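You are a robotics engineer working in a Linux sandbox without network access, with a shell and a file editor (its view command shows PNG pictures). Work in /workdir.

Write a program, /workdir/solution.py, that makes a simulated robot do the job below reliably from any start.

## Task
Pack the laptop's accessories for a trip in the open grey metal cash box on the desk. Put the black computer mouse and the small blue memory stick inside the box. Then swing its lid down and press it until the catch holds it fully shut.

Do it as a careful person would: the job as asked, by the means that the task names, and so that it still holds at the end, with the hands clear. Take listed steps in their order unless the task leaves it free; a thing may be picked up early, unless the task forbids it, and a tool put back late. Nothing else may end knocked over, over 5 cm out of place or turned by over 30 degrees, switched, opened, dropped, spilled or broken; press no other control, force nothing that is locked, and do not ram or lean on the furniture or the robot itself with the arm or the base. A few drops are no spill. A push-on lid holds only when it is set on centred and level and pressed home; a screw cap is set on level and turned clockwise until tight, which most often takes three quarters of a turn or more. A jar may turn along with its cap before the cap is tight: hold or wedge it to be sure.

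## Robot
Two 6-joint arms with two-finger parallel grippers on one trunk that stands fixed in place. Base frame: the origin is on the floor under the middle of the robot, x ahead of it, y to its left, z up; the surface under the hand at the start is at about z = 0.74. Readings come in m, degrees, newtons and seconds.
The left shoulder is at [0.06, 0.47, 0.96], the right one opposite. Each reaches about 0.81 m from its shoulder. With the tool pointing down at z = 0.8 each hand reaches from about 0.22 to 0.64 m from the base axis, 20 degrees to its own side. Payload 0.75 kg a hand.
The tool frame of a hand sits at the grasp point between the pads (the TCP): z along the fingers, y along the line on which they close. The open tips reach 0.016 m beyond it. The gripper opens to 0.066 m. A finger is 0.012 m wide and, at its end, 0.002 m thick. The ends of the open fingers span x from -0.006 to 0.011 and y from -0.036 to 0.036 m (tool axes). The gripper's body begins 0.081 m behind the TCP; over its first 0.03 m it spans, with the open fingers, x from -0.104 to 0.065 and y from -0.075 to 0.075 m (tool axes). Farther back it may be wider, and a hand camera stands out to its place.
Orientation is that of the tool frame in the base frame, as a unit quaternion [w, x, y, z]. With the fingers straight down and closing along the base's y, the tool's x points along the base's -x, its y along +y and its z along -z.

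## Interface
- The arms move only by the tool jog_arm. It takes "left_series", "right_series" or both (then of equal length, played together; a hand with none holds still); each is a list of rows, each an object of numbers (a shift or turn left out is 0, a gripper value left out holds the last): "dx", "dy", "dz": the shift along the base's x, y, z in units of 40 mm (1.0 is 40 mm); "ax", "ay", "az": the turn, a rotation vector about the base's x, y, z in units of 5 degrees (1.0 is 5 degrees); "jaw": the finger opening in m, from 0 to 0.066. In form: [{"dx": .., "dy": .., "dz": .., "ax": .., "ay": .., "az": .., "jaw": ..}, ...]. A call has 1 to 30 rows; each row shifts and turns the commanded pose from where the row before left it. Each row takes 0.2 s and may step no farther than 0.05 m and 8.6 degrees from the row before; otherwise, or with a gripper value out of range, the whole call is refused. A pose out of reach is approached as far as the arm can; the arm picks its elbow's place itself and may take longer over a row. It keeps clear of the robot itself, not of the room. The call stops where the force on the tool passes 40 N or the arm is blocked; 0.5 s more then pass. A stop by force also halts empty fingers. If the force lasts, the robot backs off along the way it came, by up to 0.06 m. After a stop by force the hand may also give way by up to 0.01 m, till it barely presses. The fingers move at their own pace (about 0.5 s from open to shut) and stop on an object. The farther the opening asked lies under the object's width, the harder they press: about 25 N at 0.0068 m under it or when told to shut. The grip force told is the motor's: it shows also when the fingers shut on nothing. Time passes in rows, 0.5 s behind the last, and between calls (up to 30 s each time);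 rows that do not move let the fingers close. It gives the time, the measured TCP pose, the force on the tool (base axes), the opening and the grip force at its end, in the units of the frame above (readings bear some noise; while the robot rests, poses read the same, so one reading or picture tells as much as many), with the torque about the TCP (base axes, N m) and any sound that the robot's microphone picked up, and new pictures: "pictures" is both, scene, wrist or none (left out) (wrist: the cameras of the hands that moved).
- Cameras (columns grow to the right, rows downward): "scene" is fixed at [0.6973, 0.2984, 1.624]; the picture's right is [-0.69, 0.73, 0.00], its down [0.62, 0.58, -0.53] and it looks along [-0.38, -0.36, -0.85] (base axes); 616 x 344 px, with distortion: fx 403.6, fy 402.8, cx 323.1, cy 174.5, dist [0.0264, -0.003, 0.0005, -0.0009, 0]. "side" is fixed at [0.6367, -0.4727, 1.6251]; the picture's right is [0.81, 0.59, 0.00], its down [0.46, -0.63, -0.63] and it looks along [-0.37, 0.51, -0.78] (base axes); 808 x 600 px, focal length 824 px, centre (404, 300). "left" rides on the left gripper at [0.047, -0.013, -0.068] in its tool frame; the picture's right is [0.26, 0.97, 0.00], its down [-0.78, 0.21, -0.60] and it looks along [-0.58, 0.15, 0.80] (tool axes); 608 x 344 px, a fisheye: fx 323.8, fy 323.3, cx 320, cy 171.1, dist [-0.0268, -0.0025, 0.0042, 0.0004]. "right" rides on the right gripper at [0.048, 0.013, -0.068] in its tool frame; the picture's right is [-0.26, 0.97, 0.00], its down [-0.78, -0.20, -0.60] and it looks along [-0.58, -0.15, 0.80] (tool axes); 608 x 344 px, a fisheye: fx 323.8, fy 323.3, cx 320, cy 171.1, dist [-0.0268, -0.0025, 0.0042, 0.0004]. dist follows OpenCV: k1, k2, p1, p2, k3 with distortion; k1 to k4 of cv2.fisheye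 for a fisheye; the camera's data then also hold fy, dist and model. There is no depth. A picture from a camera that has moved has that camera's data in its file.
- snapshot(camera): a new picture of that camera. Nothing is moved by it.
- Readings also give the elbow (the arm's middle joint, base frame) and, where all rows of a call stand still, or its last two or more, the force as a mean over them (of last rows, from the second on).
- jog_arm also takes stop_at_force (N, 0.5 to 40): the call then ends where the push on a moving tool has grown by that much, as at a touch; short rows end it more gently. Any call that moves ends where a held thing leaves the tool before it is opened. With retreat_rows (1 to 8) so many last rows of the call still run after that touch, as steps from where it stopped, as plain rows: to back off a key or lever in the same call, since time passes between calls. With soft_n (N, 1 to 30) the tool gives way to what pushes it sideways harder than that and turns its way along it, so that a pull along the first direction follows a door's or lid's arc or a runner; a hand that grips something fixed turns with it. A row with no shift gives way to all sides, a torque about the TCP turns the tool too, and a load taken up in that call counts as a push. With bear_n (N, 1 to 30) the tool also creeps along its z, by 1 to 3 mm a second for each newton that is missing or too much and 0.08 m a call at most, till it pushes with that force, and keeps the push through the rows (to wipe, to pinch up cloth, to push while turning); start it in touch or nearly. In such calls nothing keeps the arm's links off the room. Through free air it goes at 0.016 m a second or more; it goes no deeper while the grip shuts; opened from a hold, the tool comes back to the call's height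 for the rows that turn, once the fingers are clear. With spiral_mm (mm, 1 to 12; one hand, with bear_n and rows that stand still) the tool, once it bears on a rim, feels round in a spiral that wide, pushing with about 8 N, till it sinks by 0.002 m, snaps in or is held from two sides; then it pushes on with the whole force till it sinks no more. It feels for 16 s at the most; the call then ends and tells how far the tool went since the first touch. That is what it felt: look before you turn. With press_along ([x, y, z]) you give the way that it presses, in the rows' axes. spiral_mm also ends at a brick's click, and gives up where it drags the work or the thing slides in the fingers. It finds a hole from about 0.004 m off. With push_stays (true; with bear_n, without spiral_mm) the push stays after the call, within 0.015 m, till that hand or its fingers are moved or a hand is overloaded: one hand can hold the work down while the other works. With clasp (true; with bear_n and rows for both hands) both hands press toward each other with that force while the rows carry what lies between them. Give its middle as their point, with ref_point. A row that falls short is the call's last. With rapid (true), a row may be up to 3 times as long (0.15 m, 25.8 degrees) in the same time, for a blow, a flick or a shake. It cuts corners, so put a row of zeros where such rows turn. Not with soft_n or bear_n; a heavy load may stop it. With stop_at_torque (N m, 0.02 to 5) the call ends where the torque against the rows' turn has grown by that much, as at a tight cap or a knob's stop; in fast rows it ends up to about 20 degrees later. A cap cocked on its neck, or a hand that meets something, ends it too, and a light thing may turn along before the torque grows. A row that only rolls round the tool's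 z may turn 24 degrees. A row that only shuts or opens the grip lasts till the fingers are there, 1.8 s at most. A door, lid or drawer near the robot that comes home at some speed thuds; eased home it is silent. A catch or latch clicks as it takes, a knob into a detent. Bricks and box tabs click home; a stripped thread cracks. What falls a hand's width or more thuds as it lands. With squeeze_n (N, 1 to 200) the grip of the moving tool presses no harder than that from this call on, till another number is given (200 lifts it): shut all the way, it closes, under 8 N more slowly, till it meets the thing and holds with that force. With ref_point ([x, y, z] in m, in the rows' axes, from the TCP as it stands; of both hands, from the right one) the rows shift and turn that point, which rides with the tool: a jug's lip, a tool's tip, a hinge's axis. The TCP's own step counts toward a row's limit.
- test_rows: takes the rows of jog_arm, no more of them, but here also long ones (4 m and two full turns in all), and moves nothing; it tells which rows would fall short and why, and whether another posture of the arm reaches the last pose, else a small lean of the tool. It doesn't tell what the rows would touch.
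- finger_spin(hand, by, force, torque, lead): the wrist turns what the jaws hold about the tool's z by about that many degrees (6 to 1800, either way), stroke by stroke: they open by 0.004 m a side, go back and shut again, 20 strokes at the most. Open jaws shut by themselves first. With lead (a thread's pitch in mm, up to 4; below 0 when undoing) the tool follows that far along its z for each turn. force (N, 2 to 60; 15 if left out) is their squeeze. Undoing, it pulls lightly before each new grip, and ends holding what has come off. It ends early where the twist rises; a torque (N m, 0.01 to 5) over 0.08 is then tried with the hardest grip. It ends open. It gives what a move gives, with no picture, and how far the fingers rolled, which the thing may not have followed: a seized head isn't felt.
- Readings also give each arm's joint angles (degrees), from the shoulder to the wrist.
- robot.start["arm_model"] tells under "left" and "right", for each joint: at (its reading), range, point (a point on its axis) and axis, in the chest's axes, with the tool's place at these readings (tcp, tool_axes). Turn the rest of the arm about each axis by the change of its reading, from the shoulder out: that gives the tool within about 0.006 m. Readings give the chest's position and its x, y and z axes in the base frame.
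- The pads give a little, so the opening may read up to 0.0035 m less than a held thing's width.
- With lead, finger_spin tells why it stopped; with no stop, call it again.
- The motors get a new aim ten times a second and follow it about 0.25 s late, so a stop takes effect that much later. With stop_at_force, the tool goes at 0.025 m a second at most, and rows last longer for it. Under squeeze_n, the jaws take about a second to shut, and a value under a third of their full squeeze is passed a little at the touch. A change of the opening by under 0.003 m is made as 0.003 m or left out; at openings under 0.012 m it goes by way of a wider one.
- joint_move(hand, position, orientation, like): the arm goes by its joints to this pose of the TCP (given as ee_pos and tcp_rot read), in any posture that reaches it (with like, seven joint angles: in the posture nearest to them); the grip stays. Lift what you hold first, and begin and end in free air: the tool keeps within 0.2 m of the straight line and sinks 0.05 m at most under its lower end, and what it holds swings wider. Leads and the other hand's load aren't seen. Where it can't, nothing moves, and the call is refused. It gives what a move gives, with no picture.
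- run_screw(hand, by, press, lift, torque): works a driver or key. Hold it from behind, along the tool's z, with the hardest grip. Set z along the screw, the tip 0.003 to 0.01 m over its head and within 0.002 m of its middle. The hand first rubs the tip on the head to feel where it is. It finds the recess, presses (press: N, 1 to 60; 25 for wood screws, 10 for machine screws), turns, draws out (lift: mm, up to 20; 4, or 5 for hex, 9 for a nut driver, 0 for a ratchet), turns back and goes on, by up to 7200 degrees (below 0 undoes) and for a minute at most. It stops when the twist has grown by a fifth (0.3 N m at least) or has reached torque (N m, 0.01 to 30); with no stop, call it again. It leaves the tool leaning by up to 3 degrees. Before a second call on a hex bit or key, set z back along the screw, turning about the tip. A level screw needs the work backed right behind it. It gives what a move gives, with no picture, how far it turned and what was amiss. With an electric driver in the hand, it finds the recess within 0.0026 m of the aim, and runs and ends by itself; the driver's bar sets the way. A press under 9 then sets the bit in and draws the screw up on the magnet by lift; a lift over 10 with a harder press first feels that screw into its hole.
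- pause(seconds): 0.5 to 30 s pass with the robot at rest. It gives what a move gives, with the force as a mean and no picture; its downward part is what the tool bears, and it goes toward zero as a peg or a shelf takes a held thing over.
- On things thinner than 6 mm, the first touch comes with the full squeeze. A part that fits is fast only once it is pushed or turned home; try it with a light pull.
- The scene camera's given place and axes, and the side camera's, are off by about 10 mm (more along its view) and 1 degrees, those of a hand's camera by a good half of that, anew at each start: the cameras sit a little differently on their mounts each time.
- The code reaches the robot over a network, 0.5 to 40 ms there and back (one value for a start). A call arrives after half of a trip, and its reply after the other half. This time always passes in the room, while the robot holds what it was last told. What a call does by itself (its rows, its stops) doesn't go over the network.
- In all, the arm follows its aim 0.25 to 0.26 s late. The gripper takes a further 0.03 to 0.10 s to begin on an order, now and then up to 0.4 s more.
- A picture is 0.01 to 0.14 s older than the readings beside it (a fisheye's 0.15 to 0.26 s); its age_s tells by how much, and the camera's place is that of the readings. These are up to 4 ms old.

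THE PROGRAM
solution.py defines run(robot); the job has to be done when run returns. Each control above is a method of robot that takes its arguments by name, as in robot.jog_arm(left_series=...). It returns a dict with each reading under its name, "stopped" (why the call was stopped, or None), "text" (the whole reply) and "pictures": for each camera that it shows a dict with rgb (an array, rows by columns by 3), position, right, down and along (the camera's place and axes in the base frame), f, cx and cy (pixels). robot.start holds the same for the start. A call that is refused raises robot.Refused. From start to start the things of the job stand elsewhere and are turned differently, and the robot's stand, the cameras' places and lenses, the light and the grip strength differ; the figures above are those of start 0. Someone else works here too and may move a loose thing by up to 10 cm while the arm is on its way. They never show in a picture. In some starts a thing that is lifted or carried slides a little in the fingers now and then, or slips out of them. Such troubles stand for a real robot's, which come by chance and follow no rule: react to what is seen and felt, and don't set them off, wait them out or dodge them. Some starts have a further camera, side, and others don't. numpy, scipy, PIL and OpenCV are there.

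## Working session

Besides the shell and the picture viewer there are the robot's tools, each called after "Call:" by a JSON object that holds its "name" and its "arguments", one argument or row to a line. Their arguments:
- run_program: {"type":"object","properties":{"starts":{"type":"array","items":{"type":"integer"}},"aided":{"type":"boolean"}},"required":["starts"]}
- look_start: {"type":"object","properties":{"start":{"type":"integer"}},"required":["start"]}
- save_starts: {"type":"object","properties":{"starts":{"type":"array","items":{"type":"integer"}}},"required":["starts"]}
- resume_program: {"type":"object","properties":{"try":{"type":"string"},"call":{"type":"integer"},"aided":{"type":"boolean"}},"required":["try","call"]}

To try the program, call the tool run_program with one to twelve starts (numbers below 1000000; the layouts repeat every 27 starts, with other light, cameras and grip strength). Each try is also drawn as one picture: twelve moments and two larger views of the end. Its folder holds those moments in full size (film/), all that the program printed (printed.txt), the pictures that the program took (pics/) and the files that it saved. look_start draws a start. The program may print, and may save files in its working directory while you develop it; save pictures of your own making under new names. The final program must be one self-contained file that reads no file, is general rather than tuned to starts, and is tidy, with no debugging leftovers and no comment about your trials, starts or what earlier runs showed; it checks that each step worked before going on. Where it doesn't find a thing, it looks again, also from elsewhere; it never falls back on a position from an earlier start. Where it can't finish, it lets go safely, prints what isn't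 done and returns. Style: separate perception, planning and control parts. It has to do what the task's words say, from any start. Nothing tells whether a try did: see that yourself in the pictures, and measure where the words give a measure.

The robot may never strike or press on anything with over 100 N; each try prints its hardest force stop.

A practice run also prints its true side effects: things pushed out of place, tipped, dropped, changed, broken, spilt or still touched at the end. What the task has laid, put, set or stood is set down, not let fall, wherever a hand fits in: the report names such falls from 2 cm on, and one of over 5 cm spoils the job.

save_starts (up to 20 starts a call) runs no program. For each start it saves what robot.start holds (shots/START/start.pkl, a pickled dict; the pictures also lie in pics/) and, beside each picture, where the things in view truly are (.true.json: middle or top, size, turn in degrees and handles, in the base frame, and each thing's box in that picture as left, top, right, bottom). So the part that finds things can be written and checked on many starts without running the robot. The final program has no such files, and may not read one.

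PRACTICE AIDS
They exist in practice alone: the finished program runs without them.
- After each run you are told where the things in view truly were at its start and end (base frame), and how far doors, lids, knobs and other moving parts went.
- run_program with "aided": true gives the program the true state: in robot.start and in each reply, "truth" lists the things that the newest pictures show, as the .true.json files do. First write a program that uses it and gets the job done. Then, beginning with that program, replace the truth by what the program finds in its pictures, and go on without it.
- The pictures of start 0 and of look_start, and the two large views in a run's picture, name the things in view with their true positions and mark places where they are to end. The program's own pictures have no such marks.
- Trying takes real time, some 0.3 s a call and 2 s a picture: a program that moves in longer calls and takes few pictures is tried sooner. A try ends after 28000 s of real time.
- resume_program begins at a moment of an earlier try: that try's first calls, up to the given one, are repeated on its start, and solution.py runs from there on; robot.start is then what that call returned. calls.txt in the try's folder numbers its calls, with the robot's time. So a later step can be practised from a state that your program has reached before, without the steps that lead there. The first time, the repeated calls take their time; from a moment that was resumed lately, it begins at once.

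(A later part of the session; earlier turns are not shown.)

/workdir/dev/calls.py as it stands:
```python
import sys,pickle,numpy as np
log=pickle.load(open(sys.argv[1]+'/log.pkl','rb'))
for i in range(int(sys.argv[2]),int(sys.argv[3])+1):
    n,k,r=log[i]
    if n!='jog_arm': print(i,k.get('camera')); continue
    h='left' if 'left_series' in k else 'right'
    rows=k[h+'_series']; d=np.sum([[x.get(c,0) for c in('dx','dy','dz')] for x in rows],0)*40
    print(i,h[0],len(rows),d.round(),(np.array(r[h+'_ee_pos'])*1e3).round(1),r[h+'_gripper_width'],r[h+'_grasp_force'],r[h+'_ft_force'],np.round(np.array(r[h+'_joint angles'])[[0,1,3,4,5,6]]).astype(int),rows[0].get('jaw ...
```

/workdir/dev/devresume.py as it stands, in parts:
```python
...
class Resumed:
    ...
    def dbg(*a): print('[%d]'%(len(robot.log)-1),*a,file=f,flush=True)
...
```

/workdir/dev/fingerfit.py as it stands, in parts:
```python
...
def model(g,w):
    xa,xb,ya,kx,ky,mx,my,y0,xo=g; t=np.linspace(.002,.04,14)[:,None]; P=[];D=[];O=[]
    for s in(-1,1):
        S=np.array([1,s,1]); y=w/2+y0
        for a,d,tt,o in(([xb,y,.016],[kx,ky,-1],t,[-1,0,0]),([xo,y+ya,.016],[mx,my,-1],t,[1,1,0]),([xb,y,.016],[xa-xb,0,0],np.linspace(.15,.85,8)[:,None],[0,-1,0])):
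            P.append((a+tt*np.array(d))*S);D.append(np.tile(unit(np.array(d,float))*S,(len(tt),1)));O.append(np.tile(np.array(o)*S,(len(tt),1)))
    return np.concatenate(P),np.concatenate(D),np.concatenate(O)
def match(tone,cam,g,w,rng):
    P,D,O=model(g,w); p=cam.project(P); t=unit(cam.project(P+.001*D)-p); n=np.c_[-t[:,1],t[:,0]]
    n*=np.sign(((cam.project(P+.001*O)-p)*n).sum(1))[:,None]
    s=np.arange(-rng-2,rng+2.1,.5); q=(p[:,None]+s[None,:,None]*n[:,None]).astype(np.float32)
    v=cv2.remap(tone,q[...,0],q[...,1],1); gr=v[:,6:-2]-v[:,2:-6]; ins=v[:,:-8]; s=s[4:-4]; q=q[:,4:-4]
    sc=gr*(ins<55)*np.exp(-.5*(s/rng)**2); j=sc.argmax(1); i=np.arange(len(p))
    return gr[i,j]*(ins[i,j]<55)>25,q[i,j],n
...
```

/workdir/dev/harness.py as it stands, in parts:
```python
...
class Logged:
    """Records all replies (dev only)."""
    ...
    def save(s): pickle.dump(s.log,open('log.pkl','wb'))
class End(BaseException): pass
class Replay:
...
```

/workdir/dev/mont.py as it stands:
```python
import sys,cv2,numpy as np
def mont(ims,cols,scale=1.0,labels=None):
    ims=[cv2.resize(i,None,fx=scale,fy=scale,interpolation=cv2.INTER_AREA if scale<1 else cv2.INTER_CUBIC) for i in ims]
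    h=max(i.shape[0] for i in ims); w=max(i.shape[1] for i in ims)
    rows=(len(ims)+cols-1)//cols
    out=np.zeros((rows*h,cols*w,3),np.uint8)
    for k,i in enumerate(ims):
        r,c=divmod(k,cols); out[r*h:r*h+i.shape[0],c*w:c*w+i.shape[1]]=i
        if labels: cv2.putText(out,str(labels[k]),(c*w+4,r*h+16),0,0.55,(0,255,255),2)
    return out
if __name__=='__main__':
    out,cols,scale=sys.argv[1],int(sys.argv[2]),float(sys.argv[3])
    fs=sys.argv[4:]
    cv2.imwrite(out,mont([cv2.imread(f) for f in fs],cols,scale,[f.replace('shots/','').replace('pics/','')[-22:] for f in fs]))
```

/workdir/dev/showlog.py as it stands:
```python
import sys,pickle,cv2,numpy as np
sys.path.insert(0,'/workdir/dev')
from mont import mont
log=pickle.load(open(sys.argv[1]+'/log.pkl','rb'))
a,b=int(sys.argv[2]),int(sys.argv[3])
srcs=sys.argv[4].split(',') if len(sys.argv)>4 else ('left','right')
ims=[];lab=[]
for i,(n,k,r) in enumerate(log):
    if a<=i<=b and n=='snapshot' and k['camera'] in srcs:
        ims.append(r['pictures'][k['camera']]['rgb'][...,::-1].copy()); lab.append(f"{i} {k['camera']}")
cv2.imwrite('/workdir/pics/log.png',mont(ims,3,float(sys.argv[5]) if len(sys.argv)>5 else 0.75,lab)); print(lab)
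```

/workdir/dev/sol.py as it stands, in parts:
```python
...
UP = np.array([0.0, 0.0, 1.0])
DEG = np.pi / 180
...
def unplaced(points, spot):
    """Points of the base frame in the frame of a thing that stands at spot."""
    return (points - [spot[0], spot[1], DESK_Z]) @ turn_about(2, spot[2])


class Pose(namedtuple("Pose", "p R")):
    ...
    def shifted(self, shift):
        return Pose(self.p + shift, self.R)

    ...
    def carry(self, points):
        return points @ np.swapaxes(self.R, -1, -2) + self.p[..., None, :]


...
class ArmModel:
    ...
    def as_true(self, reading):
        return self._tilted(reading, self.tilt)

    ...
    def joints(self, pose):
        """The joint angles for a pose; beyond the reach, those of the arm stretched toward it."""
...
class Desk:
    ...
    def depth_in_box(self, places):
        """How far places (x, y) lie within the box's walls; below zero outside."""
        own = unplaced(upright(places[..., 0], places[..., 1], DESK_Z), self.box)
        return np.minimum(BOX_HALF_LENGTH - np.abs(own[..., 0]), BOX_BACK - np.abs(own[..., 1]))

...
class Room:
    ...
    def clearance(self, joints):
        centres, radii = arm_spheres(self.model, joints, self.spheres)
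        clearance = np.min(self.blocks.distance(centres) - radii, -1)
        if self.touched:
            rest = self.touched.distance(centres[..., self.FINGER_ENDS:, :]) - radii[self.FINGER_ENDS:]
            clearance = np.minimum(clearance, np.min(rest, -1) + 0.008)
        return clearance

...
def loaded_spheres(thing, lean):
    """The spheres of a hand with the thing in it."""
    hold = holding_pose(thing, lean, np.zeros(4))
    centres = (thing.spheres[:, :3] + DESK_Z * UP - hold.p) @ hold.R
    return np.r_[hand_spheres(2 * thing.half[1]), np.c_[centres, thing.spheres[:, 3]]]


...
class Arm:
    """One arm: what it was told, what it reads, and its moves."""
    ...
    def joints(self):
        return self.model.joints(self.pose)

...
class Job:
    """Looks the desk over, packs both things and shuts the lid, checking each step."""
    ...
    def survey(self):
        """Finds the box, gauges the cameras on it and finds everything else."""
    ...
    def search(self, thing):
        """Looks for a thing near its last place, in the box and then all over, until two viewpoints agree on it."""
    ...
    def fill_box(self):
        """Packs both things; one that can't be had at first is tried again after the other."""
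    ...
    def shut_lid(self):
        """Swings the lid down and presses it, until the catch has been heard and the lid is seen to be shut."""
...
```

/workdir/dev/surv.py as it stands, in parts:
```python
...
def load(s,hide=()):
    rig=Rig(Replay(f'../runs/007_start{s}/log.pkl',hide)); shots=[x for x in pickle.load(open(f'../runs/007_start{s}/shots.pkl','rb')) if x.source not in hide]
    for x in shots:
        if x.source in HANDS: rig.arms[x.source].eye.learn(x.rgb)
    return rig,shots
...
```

View /workdir/runs/023_start211/film.png

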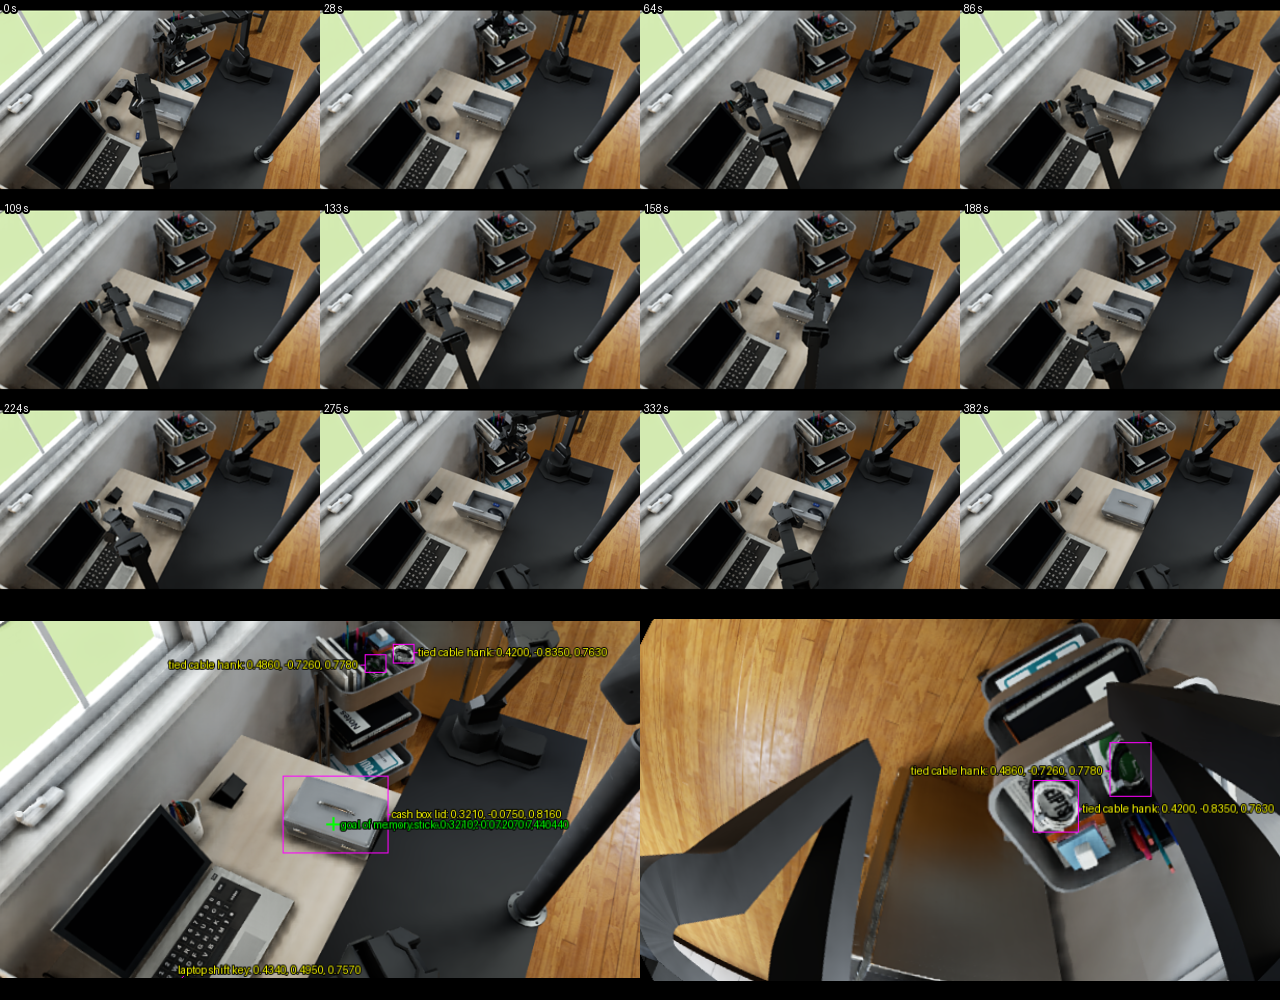

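```bash
cd /workdir; python dev/calls.py runs/023_start211 205 214 | cut -c1-250; python dev/calls.py runs/023_start211 109 119 | cut -c1-250; cat dev/replay.py; cat dev/harness.py; python - <<'E'
import pickle
log=pickle.load(open('/workdir/runs/023_start211/log.pkl','rb'))
for i in (211,112,113):
    n,k,r=log[i]; print(i,r['text'][:900]); print(r.get('heard'))
E
```

```text
205 l 1 [ 0. -2. -3.] [471.5 121.1 764.6] 0.035 0.1 [-21.7, 19.0, 15.2] [ 33  50  70  22  59 -61]   
206 l 3 [ 3.  8. 25.] [467.1 123.4 765.1] 0.0358 0.1 [16.3, -13.5, -6.5] [ 33  50  70  22  61 -62]   
207 l 2 [0. 0. 0.] [466.7 125.5 765.5] 0.0171 33.4 [8.9, -8.0, -0.1] [ 33  50  70  22  61 -62] 0.0  
208 l 2 [ 2.  0. 12.] [464.2 128.8 769. ] 0.0171 32.6 [2.8, -3.0, -9.3] [ 33  50  70  22  63 -61]   
209 l 1 [ 4. -3.  9.] [469.1 127.1 776.6] 0.0171 33.0 [-2.3, 1.4, -9.6] [ 33  50  69  22  63 -61]   
210 l 5 [10.  0. 56.] [480.7 125.  832.2] 0.0168 33.1 [-2.4, 0.4, -8.7] [ 32  46  64  21  71 -58]   
211 l 30 [-224. -235.   11.] [ 282.  -107.9  846.2] 0.0 25.9 [-8.4, 20.8, -1.9] [69 50 53  1 60 24]  stopped in row 29 (left hand): the held thing left the tool; 
212 l 30 [262. 494. 262.] [ 551.6  378.9 1105.8] 0.0 25.7 [19.6, -3.0, 5.7] [ 6  7 79 11 62  8]   
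213 l 19 [-342.  253.  -10.] [ 205.   636.4 1109.9] 0.0 25.9 [8.7, 8.3, 6.7] [-51 -25 105   3 100  -3]   
214 r 27 [ 42. 445.   6.] [ 242.1 -196.3 1107.9] 0.0661 0.0 [-8.0, -11.5, -11.3] [ 53   0  82   5 106 -14]   
109 l 1 [ 2. -3.  5.] [537.5  93.3 767.6] 0.0588 33.3 [12.6, -11.1, -7.5] [38 64 39  1 71  7]   
110 l 5 [ 1. -2. 59.] [541.4  90.6 822.4] 0.0588 33.5 [0.6, 1.0, -8.8] [38 62 33  1 78  7]   
111 l 1 [-3.  1. 10.] [540.8  90.5 833.2] 0.0588 32.8 [9.7, -6.5, -8.4] [38 61 34  1 79  7]   
112 l 29 [-263. -161.   -7.] [542.9  88.6 840.2] 0.0588 32.9 [5.4, -4.9, -0.4] [38 60 34  1 78  8]  stopped in row 2 (left hand): the force on the tool passed i 
113 l 28 [-263. -163.   11.] [560.4  53.3 853.2] 0.0588 32.4 [4.4, -3.6, 1.6] [40 59 36 -2 67 14]  stopped in row 7 (left hand): the force on the tool passed i 
114 l 25 [-281. -128.   -2.] [501.4 -56.9 871.3] 0.0588 33.0 [-3.7, 5.0, -0.3] [50 58 37  0 54 23]  stopped in row 11 (left hand): the force on the tool passed  
115 l 19 [-222.  -18.  -20.] [282.4 -69.2 840.7] 0.0585 32.5 [2.6, -6.1, -6.9] [70 55 43 -6 80 58]   
116 l 1 [-3. -5. -4.] [280.2 -71.7 840.8] 0.0585 32.1 [-3.3, 9.1, -4.9] [70 55 43 -6 80 58]   
117 l 1 [-1. -3. -4.] [280.  -76.6 841.6] 0.0585 32.0 [-0.7, 4.8, -2.6] [70 55 43 -6 78 59]   
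118 l 1 [-0.  2. -5.] [279.3 -77.  836.2] 0.0585 32.1 [9.6, -24.8, -0.4] [70 55 44 -5 77 59]   
119 scene
import sys,sol
from harness import *
r=Replay(sys.argv[1]+'/log.pkl')
sol.DBG=lambda *a: print('[%d]'%r.i,*a)
try: sol.run(r)
except End as e: print('end',e)
import pickle
class Logged:
    """Records all replies (dev only)."""
    def __init__(s,robot,hide=()):
        s._r=robot; s.Refused=robot.Refused; s.start=dict(robot.start)
        s.start['pictures']={k:v for k,v in robot.start['pictures'].items() if k not in hide}
        s.log=[('start',{},s.start)]
    def __getattr__(s,n):
        def call(**kw):
            r=getattr(s._r,n)(**kw); s.log.append((n,kw,r)); return r
        return call
    def save(s): pickle.dump(s.log,open('log.pkl','wb'))
class End(BaseException): pass
class Replay:
    class Refused(Exception): pass
    def __init__(s,path,hide=()):
        s.log=pickle.load(open(path,'rb')); s.start=dict(s.log[0][2]); s.i=0
        s.start['pictures']={k:v for k,v in s.start['pictures'].items() if k not in hide}
    def __getattr__(s,n):
        def call(**kw):
            s.i+=1
            if s.i>=len(s.log): raise End()
            m,k,r=s.log[s.i]
            if m!=n or k.get('camera')!=kw.get('camera'): raise End(f'diverged at {s.i}')
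            return r
        return call
211 clock: 257.8
left_ee_pos: [0.282, -0.1079, 0.8462]
left_tcp_rot: [0.094, 0.367, 0.918, -0.115]
left_ft_force: [-8.4, 20.8, -1.9]
left_ft_torque: [-0.42, -0.07, -0.04]
left_gripper_width: 0.0
left_grasp_force: 25.9
left_joint angles: [68.6, 50.2, 0.0, 53.1, 1.4, 59.7, 24.4]
left_elbow: [0.1581, 0.2198, 1.1058]
right_ee_pos: [0.1998, -0.6398, 1.1026]
right_tcp_rot: [0.005, 0.421, 0.907, 0.006]
right_ft_force: [-0.1, 0.2, 0.5]
right_ft_torque: [0.01, 0.0, 0.0]
right_gripper_width: 0.0661
right_grasp_force: 0.0
right_joint angles: [-51.4, -25.9, 0.0, 107.0, 0.9, 98.7, -1.5]
right_elbow: [0.012, -0.4101, 1.2561]
left joints allow a turn about the tool's z of: [200.0, -150.0]
chest position: [0.0001, -0.0, 0.9601]
chest axes: [[1.0, 0.0, 0.0], [0.0, 1.0, 0.0], [0.0, 0.0, 1.0]]
stops so far: 3, the hardest at 40 N
stopped in row 29 (left hand): the held thing left the tool; the commanded pose i
None
112 clock: 148.6
left_ee_pos: [0.5429, 0.0886, 0.8402]
left_tcp_rot: [0.059, 0.26, 0.963, -0.031]
left_ft_force: [5.4, -4.9, -0.4]
left_ft_torque: [-0.07, -0.3, 0.0]
left_gripper_width: 0.0588
left_grasp_force: 32.9
left_joint angles: [38.1, 59.8, 0.0, 34.2, 0.7, 78.3, 7.7]
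left_elbow: [0.2879, 0.291, 1.0589]
right_ee_pos: [0.1998, -0.6399, 1.1025]
right_tcp_rot: [0.005, 0.421, 0.907, 0.006]
right_ft_force: [0.1, -0.4, -0.5]
right_ft_torque: [0.04, 0.0, 0.01]
right_gripper_width: 0.0661
right_grasp_force: 0.1
right_joint angles: [-51.4, -25.8, 0.0, 107.0, 0.9, 98.7, -1.5]
right_elbow: [0.012, -0.4101, 1.2561]
left joints allow a turn about the tool's z of: [180.0, -160.0]
chest position: [0.0001, -0.0, 0.9601]
chest axes: [[1.0, 0.0, 0.0], [0.0, 1.0, 0.0], [0.0, 0.0, 1.0]]
stops so far: 1, the hardest at 40 N
stopped in row 2 (left hand): the force on the tool passed its limit at 40 N (the r
None
113 clock: 150.5
left_ee_pos: [0.5604, 0.0533, 0.8532]
left_tcp_rot: [0.152, 0.228, 0.96, -0.062]
left_ft_force: [4.4, -3.6, 1.6]
left_ft_torque: [-0.2, -0.31, -0.01]
left_gripper_width: 0.0588
left_grasp_force: 32.4
left_joint angles: [40.2, 58.7, 0.0, 35.6, -1.6, 66.8, 13.9]
left_elbow: [0.2792, 0.284, 1.065]
right_ee_pos: [0.1998, -0.6399, 1.1025]
right_tcp_rot: [0.005, 0.421, 0.907, 0.006]
right_ft_force: [0.0, -0.6, 0.3]
right_ft_torque: [0.01, -0.03, 0.01]
right_gripper_width: 0.0661
right_grasp_force: 0.0
right_joint angles: [-51.4, -25.8, 0.0, 107.0, 0.9, 98.7, -1.5]
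right_elbow: [0.012, -0.4101, 1.2561]
left joints allow a turn about the tool's z of: [180.0, -160.0]
chest position: [0.0001, -0.0, 0.9601]
chest axes: [[1.0, 0.0, 0.0], [0.0, 1.0, 0.0], [0.0, 0.0, 1.0]]
stops so far: 2, the hardest at 40 N
stopped in row 7 (left hand): the force on the tool passed its limit at 40 N (th
None
```

```bash
cd /workdir/dev; cat > pathlook.py <<'E'
import sys,sol,pickle,numpy as np
from harness import *
from sol import *
np.set_printoptions(suppress=True,linewidth=200,precision=1)
run_,call=sys.argv[1],int(sys.argv[2])
r=Replay(run_+'/log.pkl'); job=Job(r)
orig=Arm._run
def spy(self,commands,rest=0):
    if r.i+1<=call<=r.i+(len(commands)+rest+29)//30 and len(commands)>2:
        print('first call',r.i+1,'rows',len(commands))
        _,thing,move=job.load if job.load else (None,None,None)
        room=job.room(self); d=job.desk
        for k,c in enumerate(commands):
            p=self.model.as_true(c); j=self.model.joints(p); j0=self.model.joints(p.shifted(-0.015*UP))
            extra=''
            if thing:
                S=loaded_spheres(thing,move.lean)[-3:]; cs=p.carry(S[:,:3]); extra='thing mid %s in box frame %s depth %.0f'%(cs[1]*1e3,unplaced(cs[1],d.box)*1e3,d.depth_in_box(cs[1])*1e3)
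            print(k+1,p.p*1e3,'bend %.0f clr %.0f / %.0f'%((j[1]-j[2])/DEG,room.clearance(j)*1e3,room.clearance(j0)*1e3),extra)
        try: return orig(self,commands,rest)
        finally: print('reading',self.reading.p*1e3,self.opening); print(r.log[call][2]['text'].split('\n')[-1]); raise End()
    return orig(self,commands,rest)
Arm._run=spy
try: job.survey(); job.fill_box(); job.shut_lid()
except End as e: print('end',e)
E
python pathlook.py ../runs/023_start211 211
```

```text
Trying again: the left arm stopped in row 5 (left hand): the held thing left the tool.
first call 211 rows 31
1 [490.9 118.6 843.3] bend 53 clr 10 / 13 thing mid [489.5 116.6 827.6] in box frame [182.4 169.3  87.6] depth -88
2 [502.2 113.  845.7] bend 51 clr 9 / 12 thing mid [501.4 110.8 830.1] in box frame [193.7 162.4  90.1] depth -81
3 [517.  104.1 849.7] bend 48 clr 10 / 12 thing mid [517.  101.6 834.1] in box frame [208.4 151.8  94.1] depth -85
4 [531.3  93.1 854.7] bend 45 clr 16 / 17 thing mid [532.2  90.2 839.1] in box frame [222.5 139.1  99.1] depth -99
5 [541.4  83.2 859.2] bend 43 clr 22 / 22 thing mid [542.9  79.9 843.7] in box frame [232.2 127.9 103.7] depth -108
6 [551.2  69.4 865.1] bend 40 clr 20 / 20 thing mid [553.5  65.6 849.9] in box frame [241.5 112.8 109.9] depth -118
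7 [557.9  55.2 871. ] bend 38 clr 20 / 20 thing mid [560.9  51.  856. ] in box frame [247.5  97.5 116. ] depth -124
8 [562.   41.  876.7] bend 37 clr 20 / 20 thing mid [565.5  36.4 861.9] in box frame [250.7  82.6 121.9] depth -127
9 [564.   23.7 883.5] bend 35 clr 22 / 20 thing mid [568.   18.7 869. ] in box frame [251.7  64.7 129. ] depth -128
10 [563.3   7.4 889.8] bend 34 clr 29 / 26 thing mid [567.8   1.9 875.6] in box frame [249.9  48.  135.6] depth -126
11 [560.3  -9.1 896. ] bend 33 clr 39 / 35 thing mid [565.2 -15.  882.2] in box frame [245.8  31.4 142.2] depth -122
12 [554.7 -26.1 902.3] bend 32 clr 40 / 31 thing mid [560.  -32.4 888.8] in box frame [239.   14.6 148.8] depth -115
13 [547.2 -41.1 907.7] bend 32 clr 40 / 30 thing mid [552.7 -47.7 894.4] in box frame [230.4  -0.1 154.4] depth -107
14 [536.1 -55.3 912.1] bend 32 clr 42 / 32 thing mid [541.8 -62.1 899. ] in box frame [218.3 -13.4 159. ] depth -95
15 [521.7 -66.  913.5] bend 32 clr 44 / 36 thing mid [527.4 -72.7 900.3] in box frame [202.9 -22.7 160.3] depth -79
16 [504.6 -73.1 911.1] bend 33 clr 47 / 41 thing mid [510.  -79.5 897.7] in box frame [185.  -27.9 157.7] depth -61
17 [487.5 -78.1 906.9] bend 34 clr 48 / 45 thing mid [492.6 -84.2 893.2] in box frame [167.2 -31.  153.2] depth -43
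18 [470.3 -82.6 902.1] bend 34 clr 44 / 40 thing mid [474.9 -88.4 888.1] in box frame [149.2 -33.5 148.1] depth -26
19 [453.  -86.8 897.3] bend 35 clr 43 / 39 thing mid [457.2 -92.4 883.1] in box frame [131.2 -35.8 143.1] depth -8
20 [434.8 -91.  892.4] bend 36 clr 46 / 42 thing mid [438.5 -96.3 877.9] in box frame [112.3 -38.1 137.9] depth 11
21 [416.8 -94.9 887.6] bend 37 clr 49 / 45 thing mid [420.1 -99.9 873. ] in box frame [ 93.6 -40.  133. ] depth 30
22 [399.  -98.5 883.1] bend 37 clr 51 / 47 thing mid [ 401.9 -103.3  868.3] in box frame [ 75.1 -41.7 128.3] depth 40
23 [ 383.5 -101.4  879.3] bend 38 clr 53 / 49 thing mid [ 386.  -105.9  864.3] in box frame [ 59.  -42.9 124.3] depth 38
24 [ 366.2 -104.3  875.2] bend 38 clr 55 / 51 thing mid [ 368.3 -108.6  860.1] in box frame [ 41.2 -44.  120.1] depth 37
25 [ 347.5 -107.   871. ] bend 39 clr 56 / 47 thing mid [ 349.2 -111.1  855.8] in box frame [ 22.  -44.7 115.8] depth 37
26 [ 331.9 -109.1  867.6] bend 40 clr 57 / 43 thing mid [ 333.2 -112.9  852.2] in box frame [  5.8 -45.1 112.2] depth 36
27 [ 310.7 -111.1  863.1] bend 41 clr 52 / 38 thing mid [ 311.6 -114.7  847.7] in box frame [-15.8 -44.9 107.7] depth 36
28 [ 292.  -112.7  859.3] bend 41 clr 48 / 34 thing mid [ 292.5 -116.1  843.8] in box frame [-35.  -44.5 103.8] depth 37
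29 [ 273.3 -113.6  855.6] bend 42 clr 44 / 31 thing mid [ 273.4 -116.7  840.1] in box frame [-54.1 -43.4 100.1] depth 38
30 [ 260.9 -113.9  853.2] bend 42 clr 42 / 30 thing mid [ 260.7 -116.8  837.6] in box frame [-66.7 -42.4  97.6] depth 39
31 [ 260.9 -113.9  853.2] bend 42 clr 42 / 30 thing mid [ 260.7 -116.8  837.6] in box frame [-66.7 -42.4  97.6] depth 39
reading [ 282.  -107.9  846.2] 0.0
stopped in row 29 (left hand): the held thing left the tool; the commanded pose is now the measured one
end 
```

```bash
cd /workdir; python dev/showlog.py runs/023_start211 176 225 left,scene 0.7; ls runs/023_start211 runs/023_start211/film
```

```text
['181 left', '187 left', '190 left', '192 left', '216 scene', '221 scene']
runs/023_start211:
calls.txt
dbg.txt
film
film.png
log.pkl
pics
printed.txt
solution.py

runs/023_start211/film:
00_0s.png
01_28s.png
02_64s.png
03_86s.png
04_109s.png
05_133s.png
06_158s.png
07_188s.png
08_224s.png
09_275s.png
10_332s.png
11_382s.png
```

View /workdir/pics/log.png

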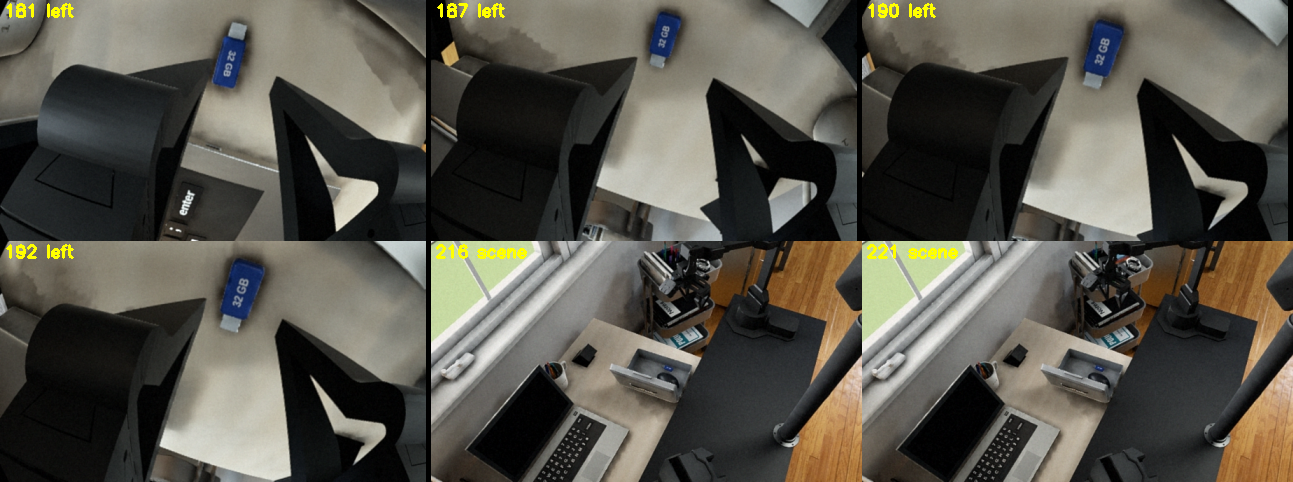

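```bash
cd /workdir; cat > dev/carrystat.py <<'E'
import re,glob,sys
rows=[]
for f in sorted(glob.glob('runs/01[6-9]*/dbg.txt')+glob.glob('runs/0[2-9]*/dbg.txt')):
    cur=None; slipstart=any(('left the tool' in l or 'slipped' in l) for l in open(f))
    for l in open(f):
        m=re.match(r'\[\d+\] (computer mouse|memory stick) \[[^\]]*\] (left|right) \[([^\]]*)\]',l)
        if m: cur=dict(run=f[5:-8],thing=m.group(1)[-5:],hand=m.group(2)[0],lean=tuple(int(float(x)) for x in m.group(3).split()),w=[],slip=slipstart); rows.append(cur); continue
        if not cur: continue
        m=re.search(r'touch short (\S+)',l)
        if m: cur['touch']=float(m.group(1))
        m=re.search(r'  (grip|lift \S+) (\S+)',l)
        if m: cur['w'].append(float(m.group(2))*1e3)
        m=re.search(r'rests short (\S+) (\S+)',l)
        if m: cur['rest']=float(m.group(1)); cur['w'].append(float(m.group(2))*1e3)
        if 'left the tool' in l or 'slipped' in l: cur['lost']=l.split('stopped in ')[-1][:7]
        m=re.search(r'close \[([^\]]*)\]',l)
        if m and 'rest' in cur and 'off' not in cur: cur['off']=m.group(1)
th=sys.argv[1]
R=[r for r in rows if r['thing']==th and r['w']]
import numpy as np
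for flag in (False,True):
    d=[r['rest']-r['touch'] for r in R if 'rest' in r and r['slip']==flag]
    print('starts with a loss' if flag else 'other starts',len(d),np.percentile(d,[0,10,50,90,100]).round(1))
for r in R:
    if r['slip'] or ('rest' in r and r['rest']-r['touch']>3.5) or max(r['w'])-min(r['w'])>0.15:
        print(r['run'],r['hand'],r['lean'],'touch',r['touch'],'rest',r.get('rest'),np.round(r['w'],1),r.get('lost',''),r.get('off',''))
import collections
print(collections.Counter(abs(r['lean'][1]) for r in R))
E
python dev/carrystat.py stick; python dev/carrystat.py mouse; cat dev/devresume.py
```

```text
other starts 53 [-3.  -2.3  0.8  6.  15.3]
starts with a loss 10 [-2.6 -2.5  0.5  5.3  8.1]
018_start114 r (-24, 0) touch -4.9 rest 10.4 [17.  16.7]  
018_start118 r (16, 9) touch 2.0 rest -1.0 [17.4 16.9]  -0.3 -0.9  2.4  0. 
018_start130 l (24, 0) touch 1.4 rest 5.6 [17. 17.]  -1.7 -1.   0.   0. 
019_start140 l (8, 9) touch -0.9 rest 0.8 [17.1 17.1 17.1 16.8]  3.  5.7 1.3 0. 
019_start140 r (0, 0) touch 2.7 rest 5.9 [17.1 16.8 16.8 16.8]  -1.5 -2.5  1.4  0. 
019_start143 l (-8, 0) touch 0.7 rest 6.6 [16.8 16.8 16.8 16.8]  -2.9 -2.   0.2  0. 
019_start143 r (-32, 9) touch 3.8 rest 2.3 [17.4 17.1 17.1 16.8]  
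019_start157 l (24, 0) touch 1.1 rest 6.1 [16.6 16.6 16.6 16.6]   0.6  1.6 -0.3  0. 
019_start157 l (-16, -9) touch 4.3 rest 1.7 [17.  17.  17.  16.6]   0.7 -1.8  1.6  0. 
019_start159 r (-8, -9) touch -1.0 rest -2.0 [17.5 17.3 17.3 17.2]  1.8 1.1 1.  0. 
020_start141 r (-24, 0) touch -5.1 rest 9.1 [17.  17.  16.7 16.7]   2.2 -3.9  1.1  0. 
020_start145 l (24, 0) touch -0.6 rest 2.3 [17.  17.  17.  16.8]   0.4 -0.5  0.1  0. 
020_start145 r (0, 0) touch 3.8 rest 1.1 [16.8 17.4 16.8 16.8]  -0.   2.1  0.1  0. 
020_start146 l (8, -9) touch -0.8 rest None [17.4 17.4] row 6 ( 
020_start146 l (32, -9) touch -2.1 rest -2.4 [16.9 16.9 16.9 16.7]  -0.2  3.8 -6.8  0. 
020_start149 r (0, -9) touch 1.9 rest 1.7 [17.  17.  17.  16.8]  -1.  -3.6 -0.5  0. 
020_start150 l (24, 0) touch 3.6 rest 7.6 [16.9 16.9 16.9 16.9]   3.6  3.2 -0.   0. 
020_start152 r (0, -9) touch 1.4 rest 0.3 [17.9 17.5 17.5 17.5]  -0.7  1.8  0.   0. 
020_start170 r (-32, 9) touch 3.3 rest 8.1 [16.8 16.8 16.8 16.8]  
020_start184 l (24, 9) touch -2.4 rest 3.0 [17. 17. 17. 17.]  -5.5  1.8  3.4  0. 
020_start184 r (32, -9) touch -7.2 rest -1.6 [17.  17.  17.  16.7]  -3.5 -2.5 -5.   0. 
021_start149 r (0, -9) touch 1.5 rest -1.0 [17. 17. 17. 17.]  -3.5 -2.  -0.4  0. 
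022_start191 l (8, 0) touch 1.2 rest 4.3 [17.3 17.3 17.3 16.9]  -1.2 10.1 -0.2  0. 
022_start191 r (-24, 9) touch -0.5 rest 0.7 [17.6 17.6 17.6 16.9]   1.2 -0.1 -2.3  0. 
022_start192 l (24, 0) touch -2.0 rest 4.0 [17.  17.  16.6 16.6]   2.7 -0.6  0.9  0. 
022_start196 l (0, 0) touch 2.0 rest 7.0 [17. 17. 17. 17.]   1.9 -1.1  0.3  0. 
022_start196 r (8, 0) touch -2.1 rest 5.1 [17. 17. 17. 17.]  -5.6 -1.5  1.   0. 
022_start201 r (16, 9) touch -4.7 rest -1.1 [17.4 17.  17.  17. ]  -1.4 -4.7  0.9  0. 
022_start207 l (24, -9) touch -1.1 rest -0.4 [17.3 17.  17.  16.8]  -0.  -1.3 -3.   0. 
022_start210 r (-8, -9) touch 1.0 rest -0.4 [17.3 17.3 17.3 17. ]  -1.4  1.5  1.3  0. 
023_start194 l (8, 9) touch -1.3 rest -1.0 [17.1 17.1 17.1 16.9]  4.3 1.6 1.5 0. 
023_start195 r (-24, 0) touch -4.8 rest 5.3 [16.9 16.9 16.9 16.9]   1.  -5.9  0.3  0. 
023_start197 r (-32, 9) touch 3.5 rest 1.8 [17.1 17.1 17.1 16.9]  -2.1  3.7 -3.9  0. 
023_start200 l (32, -9) touch -1.5 rest -3.1 [17.  17.  17.  16.8]   4.2 -4.3 -4.3  0. 
023_start204 l (16, 0) touch 3.8 rest 9.2 [17.2 17.2 17.2 17.2]  3.9 4.1 0.2 0. 
023_start204 r (-8, 0) touch -1.6 rest 4.5 [17.2 17.2 17.2 17.2]  -0.8  3.1  0.8  0. 
023_start211 l (24, 0) touch 1.4 rest 9.5 [16.8 16.8 16.8 16.8]  -3.4 -7.3 -0.4  0. 
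023_start211 l (-16, 9) touch 4.9 rest None [17.1 17.1 16.8] row 29  
023_start213 r (-8, -9) touch -1.4 rest -1.8 [17.4 17.1 17.1 16.8]   2.5 -0.   0.5  0. 
Counter({0: 36, 9: 30})
other starts 51 [-2.2 -0.6  2.   7.  12.3]
starts with a loss 11 [-1.7 -0.1  2.4  9.   9.5]
016_start108 r (-32, 0) touch -2.8 rest 9.5 [59. 59.]  
018_start114 l (16, 0) touch -0.7 rest 6.3 [58.9 58.3]  -2.   0.1 -6.8  0. 
018_start116 l (0, 0) touch 0.1 rest 2.5 [58.9 58.5]  -4.2  4.7 -4.9  0. 
018_start118 l (24, 0) touch -2.0 rest 1.7 [58.7 58.7]  -0.1 -2.3 -0.   0. 
018_start135 l (-16, 0) touch -0.9 rest 2.8 [58.8 58.8]  -3.5 -3.8  0.3  0. 
018_start135 l (40, 0) touch 1.1 rest 8.2 [58.8 58.8]  -0.9  5.  -1.2  0. 
019_start140 l (16, 0) touch -1.5 rest 4.4 [58.8 58.8 58.8 58. ]    0.7   6.8 -12.9   0. 
019_start157 l (-8, 0) touch 1.6 rest 1.8 [58.9 58.9 58.9]  
019_start157 l (-8, 0) touch 1.4 rest None [58.9 58.9] row 5 ( 
019_start157 l (-16, 0) touch -0.7 rest 8.3 [58.9 58.9 58.9 58.9]  -1.2  9.8  4.1  0. 
020_start135 r (-32, 0) touch -3.0 rest 8.6 [58.8 58.8 58.8 58.8]  
020_start141 l (16, 0) touch -0.4 rest 6.3 [58.9 58.9 58.9 58. ]  -2.7  4.1 10.1  0. 
020_start145 l (24, 0) touch -1.3 rest 4.0 [58.9 58.9 58.9 58.6]  -0.2  0.4  4.5  0. 
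020_start146 l (24, 0) touch 1.3 rest -0.4 [59. 59. 59. 59.]   0.2  0.4 -0.8  0. 
020_start149 r (32, 0) touch -2.2 rest None [58.7 58.7 58.7] row 7 ( 
020_start150 r (16, 0) touch -0.2 rest 2.4 [59.  59.  59.  58.7]   4.9  3.2 -4.8  0. 
020_start170 l (32, 0) touch -0.6 rest 1.6 [58.8 58.8 58.8 58.4]  -6.3  4.3  9.8  0. 
021_start149 r (32, 0) touch -2.2 rest None [58.7 58.7 58.7] row 7 ( 
021_start149 l (16, 0) touch 1.3 rest None [50. 50. 50.] row 8 ( 
021_start149 r (24, 0) touch 4.4 rest 13.9 [52.  37.  36.7 36.7 37.  37. ] [115] P 
021_start149 r (-16, 0) touch 1.7 rest 2.3 [49.8 49.8 49.8 49. ]   0.1 -1.  -2.3  0. 
022_start191 l (32, 0) touch 1.7 rest None [59. 59.] row 5 ( 
022_start191 l (32, 0) touch 0.5 rest 2.1 [59. 59. 59. 59.]   0.9  1.1 -1.5  0. 
022_start198 l (-16, 0) touch 2.1 rest 2.8 [59.2 59.2 59.2 59. ]   4.4 -3.5 -1.8  0. 
022_start201 r (-32, 0) touch -6.3 rest None [58.9 58.9] row 5 ( 
022_start201 l (0, 0) touch -1.0 rest 1.5 [58.9 58.9 58.6 58.6]  -4.8  2.9 -3.4  0. 
022_start201 r (-8, 0) touch -1.1 rest 3.0 [59.  59.  58.9 58.4]  -1.3 -8.4 -9.7  0. 
022_start208 l (24, 0) touch 5.5 rest 6.5 [58.7 58.7 58.7 59. ]  -4.3  2.  -0.3  0. 
023_start189 r (-32, 0) touch -3.0 rest 8.6 [59. 59. 59. 59.]   1.4 -2.3 -4.8  0. 
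023_start195 l (16, 0) touch -0.2 rest 3.9 [58.9 58.9 58.9 58.9]  -2.1 -1.   1.6  0. 
023_start199 l (24, 0) touch -1.8 rest 1.9 [58.9 58.9 58.9 58.9]  -0.5  0.5 -2.7  0. 
023_start204 l (0, 0) touch 6.3 rest 10.4 [59.3 59.3 59.3 58.9]   2.1  3.1 -2.6  0. 
023_start204 r (8, 0) touch -2.3 rest 1.3 [58.9 58.9 58.9 58.9]  6.4 5.1 4.  0. 
023_start211 l (-8, 0) touch 2.0 rest None [58.8 58.8] row 5 ( 
023_start211 l (-8, 0) touch 1.7 rest 4.6 [58.8 58.8 58.8 58.5]  -0.6  7.   3.3  0. 
023_start213 l (8, 0) touch -1.2 rest None [58.8 58.8] row 5 ( 
023_start213 l (-8, 0) touch -1.4 rest -1.5 [58.8 58.8 58.8 58.5]  -5.6  3.   7.8  0. 
023_start213 r (-8, 0) touch -0.5 rest 1.9 [58.8 58.8 58.8 58.8]  -2.6 -7.1 -2.9  0. 
023_start215 l (-8, 0) touch 2.1 rest 10.2 [59.2 59.2 59.2 58.8]  -5.  -0.5  6.2  0. 
Counter({0: 69, 4: 1})
import sys
sys.path.insert(0,'/workdir/dev')
import sol,pickle
from harness import Logged
RUN,CALL='/workdir/runs/020_start149',50
class Resumed:
    """Feeds the logged replies up to the resumed call, then goes live (dev only)."""
    def __init__(s,robot):
        s._r=robot; s.Refused=robot.Refused; s.old=pickle.load(open(RUN+'/log.pkl','rb')); s.start=s.old[0][2]; s.i=0
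    def __getattr__(s,n):
        def call(**kw):
            s.i+=1
            if s.i>CALL: return getattr(s._r,n)(**kw)
            m,k,r=s.old[s.i]
            assert m==n and k.get('camera')==kw.get('camera') and set(k)==set(kw),f'diverged at {s.i}'
            return r
        return call
def run(robot):
    robot=Logged(Resumed(robot)); f=open('dbg.txt','w')
    def dbg(*a): print('[%d]'%(len(robot.log)-1),*a,file=f,flush=True)
    sol.DBG=dbg
    def pr(*a): dbg('PRINT',*a); print(*a)
    sol.print=pr
    try: sol.run(robot)
    finally: robot.save()
```

```bash
cd /workdir; cat > solution.py <<'E'
import sys,pickle
sys.path.insert(0,'/workdir/dev')
from harness import Logged
def run(robot):
    old=pickle.load(open('/workdir/runs/023_start211/log.pkl','rb'))
    robot=Logged(robot)
    robot.snapshot(camera='left')
    for i in (206,207):
        robot.jog_arm(**old[i][1])
    robot.snapshot(camera='left')
    for i in (208,209,210):
        robot.jog_arm(**old[i][1])
    robot.snapshot(camera='left')
    rows=old[211][1]['left_series']
    for a in range(0,30,5):
        r=robot.jog_arm(left_series=rows[a:a+5]); print(a,r['left_gripper_width'],r['stopped'],r['left_ee_pos'])
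        robot.snapshot(camera='left')
        if r['stopped']: break
    robot.save()
E
sed -n 203,212p runs/023_start211/calls.txt | cut -c1-150
```

```text
203 243.8 s jog_arm
204 244.5 s jog_arm
205 245.2 s jog_arm
206 246.3 s jog_arm
207 247.4 s jog_arm
208 248.3 s jog_arm
209 249.0 s jog_arm
210 250.5 s jog_arm
211 257.8 s jog_arm
212 264.4 s jog_arm
```

Call:
{"name": "resume_program", "arguments": {
  "try": "023_start211",
  "call": 205
}}

```text
start 211: the program ran to its end; ended at 260 s after 20 calls; force stops 3, the hardest at 40 N; side effects: backup stick was dropped, not set down; memory stick was let fall 8 cm into its place; picture: runs/024_start211/film.png
truly, at the start (base frame, m): computer mouse middle [0.559, 0.126, 0.757], turned 158.0 degrees; cash box top [0.321, -0.072, 0.744], turned 4.0 degrees; memory stick middle [0.403, 0.128, 0.744], turned 113.0 degrees; cash box lid middle [0.312, 0.057, 0.874], turned to 105.0 degrees (shut 0.0, open 105.0); cash box middle [0.321, -0.072, 0.766], turned 4.0 degrees; laptop enter key middle [0.457, 0.242, 0.757], slid to -0.0 (shut 0.0, open 0.001); laptop period key middle [0.434, 0.288, 0.757], slid to -0.0 (shut 0.0, open 0.001); laptop semicolon key middle [0.457, 0.277, 0.757], slid to -0.0 (shut 0.0, open 0.001); laptop comma key middle [0.434, 0.311, 0.757], slid to -0.0 (shut 0.0, open 0.001); laptop delete key middle [0.502, 0.238, 0.757], slid to -0.0 (shut 0.0, open 0.001); laptop l key middle [0.457, 0.299, 0.757], slid to -0.0 (shut 0.0, open 0.001); laptop p key middle [0.479, 0.277, 0.757], slid to -0.0 (shut 0.0, open 0.001); laptop m key middle [0.434, 0.333, 0.757], slid to -0.0 (shut 0.0, open 0.001); laptop o key middle [0.479, 0.299, 0.757], slid to -0.0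 (shut 0.0, open 0.001); laptop k key middle [0.457, 0.322, 0.757], slid to -0.0 (shut 0.0, open 0.001); laptop zero key middle [0.502, 0.277, 0.757], slid to -0.0 (shut 0.0, open 0.001)
truly, at the end (base frame, m): computer mouse middle [0.273, -0.075, 0.761], turned 171.0 degrees; cash box top [0.321, -0.072, 0.744], turned 4.0 degrees; memory stick middle [0.272, -0.137, 0.753], turned 169.0 degrees; cash box lid middle [0.312, 0.057, 0.874], turned to 105.0 degrees (shut 0.0, open 105.0); cash box middle [0.321, -0.072, 0.766], turned 4.0 degrees; phone stand middle [0.649, -0.025, 0.783], turned -90.0 degrees; laptop enter key middle [0.457, 0.242, 0.757], slid to -0.0 (shut 0.0, open 0.001); laptop delete key middle [0.502, 0.238, 0.757], slid to -0.0 (shut 0.0, open 0.001); laptop power button middle [0.532, 0.22, 0.757], slid to -0.0 (shut 0.0, open 0.001); laptop semicolon key middle [0.457, 0.277, 0.757], slid to -0.0 (shut 0.0, open 0.001); laptop period key middle [0.434, 0.288, 0.757], slid to -0.0 (shut 0.0, open 0.001); tied cable hank middle [0.486, -0.726, 0.778], turned -29.0 degrees; laptop p key middle [0.479, 0.277, 0.757], slid to -0.0 (shut 0.0, open 0.001); tied cable hank middle [0.42, -0.835, 0.763], turned -30.0 degrees
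truly, parts that move: cash box lid turns from 0 (shut) to 105 (open) degrees: 105 at the start, 105 to 105 on the way, 105 at the end; laptop enter key slides from 0 (shut) to 1 (open) mm: -0 at the start, -0 to -0 on the way, -0 at the end; laptop period key slides from 0 (shut) to 1 (open) mm: -0 at the start, -0 to -0 on the way, -0 at the end; laptop semicolon key slides from 0 (shut) to 1 (open) mm: -0 at the start, -0 to -0 on the way, -0 at the end; laptop comma key slides from 0 (shut) to 1 (open) mm: -0 at the start, -0 to -0 on the way, -0 at the end; laptop delete key slides from 0 (shut) to 1 (open) mm: -0 at the start, -0 to -0 on the way, -0 at the end; laptop l key slides from 0 (shut) to 1 (open) mm: -0 at the start, -0 to -0 on the way, -0 at the end; laptop p key slides from 0 (shut) to 1 (open) mm: -0 at the start, -0 to -0 on the way, -0 at the end
0 0.0168 None [0.5407, 0.0876, 0.8724]
5 0.0168 None [0.5637, 0.0113, 0.9]
10 0.0168 None [0.5247, -0.0646, 0.9207]
15 0.0168 None [0.4386, -0.0875, 0.8788]
20 0.0168 None [0.3518, -0.1035, 0.8589]
25 0.0 stopped in row 4 (left hand): the held thing left the tool; the commanded pose is now the measured one [0.2833, -0.1089, 0.8461]
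```

```bash
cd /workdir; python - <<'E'
import sys,pickle,cv2,numpy as np
sys.path.insert(0,'/workdir/dev')
from mont import mont
log=pickle.load(open('runs/024_start211/log.pkl','rb'))
ims=[];lab=[]
for i,(n,k,r) in enumerate(log):
    if n=='snapshot':
        im=r['pictures']['left']['rgb'][...,::-1][20:170,190:390].copy()
        im=np.clip(255*(im/255.)**0.7,0,255).astype(np.uint8)
        ims.append(cv2.resize(im,None,fx=2.2,fy=2.2,interpolation=cv2.INTER_CUBIC)); lab.append(str(i))
cv2.imwrite('pics/log.png',mont(ims,3,1,lab))
E
```

```text
(no output)
```

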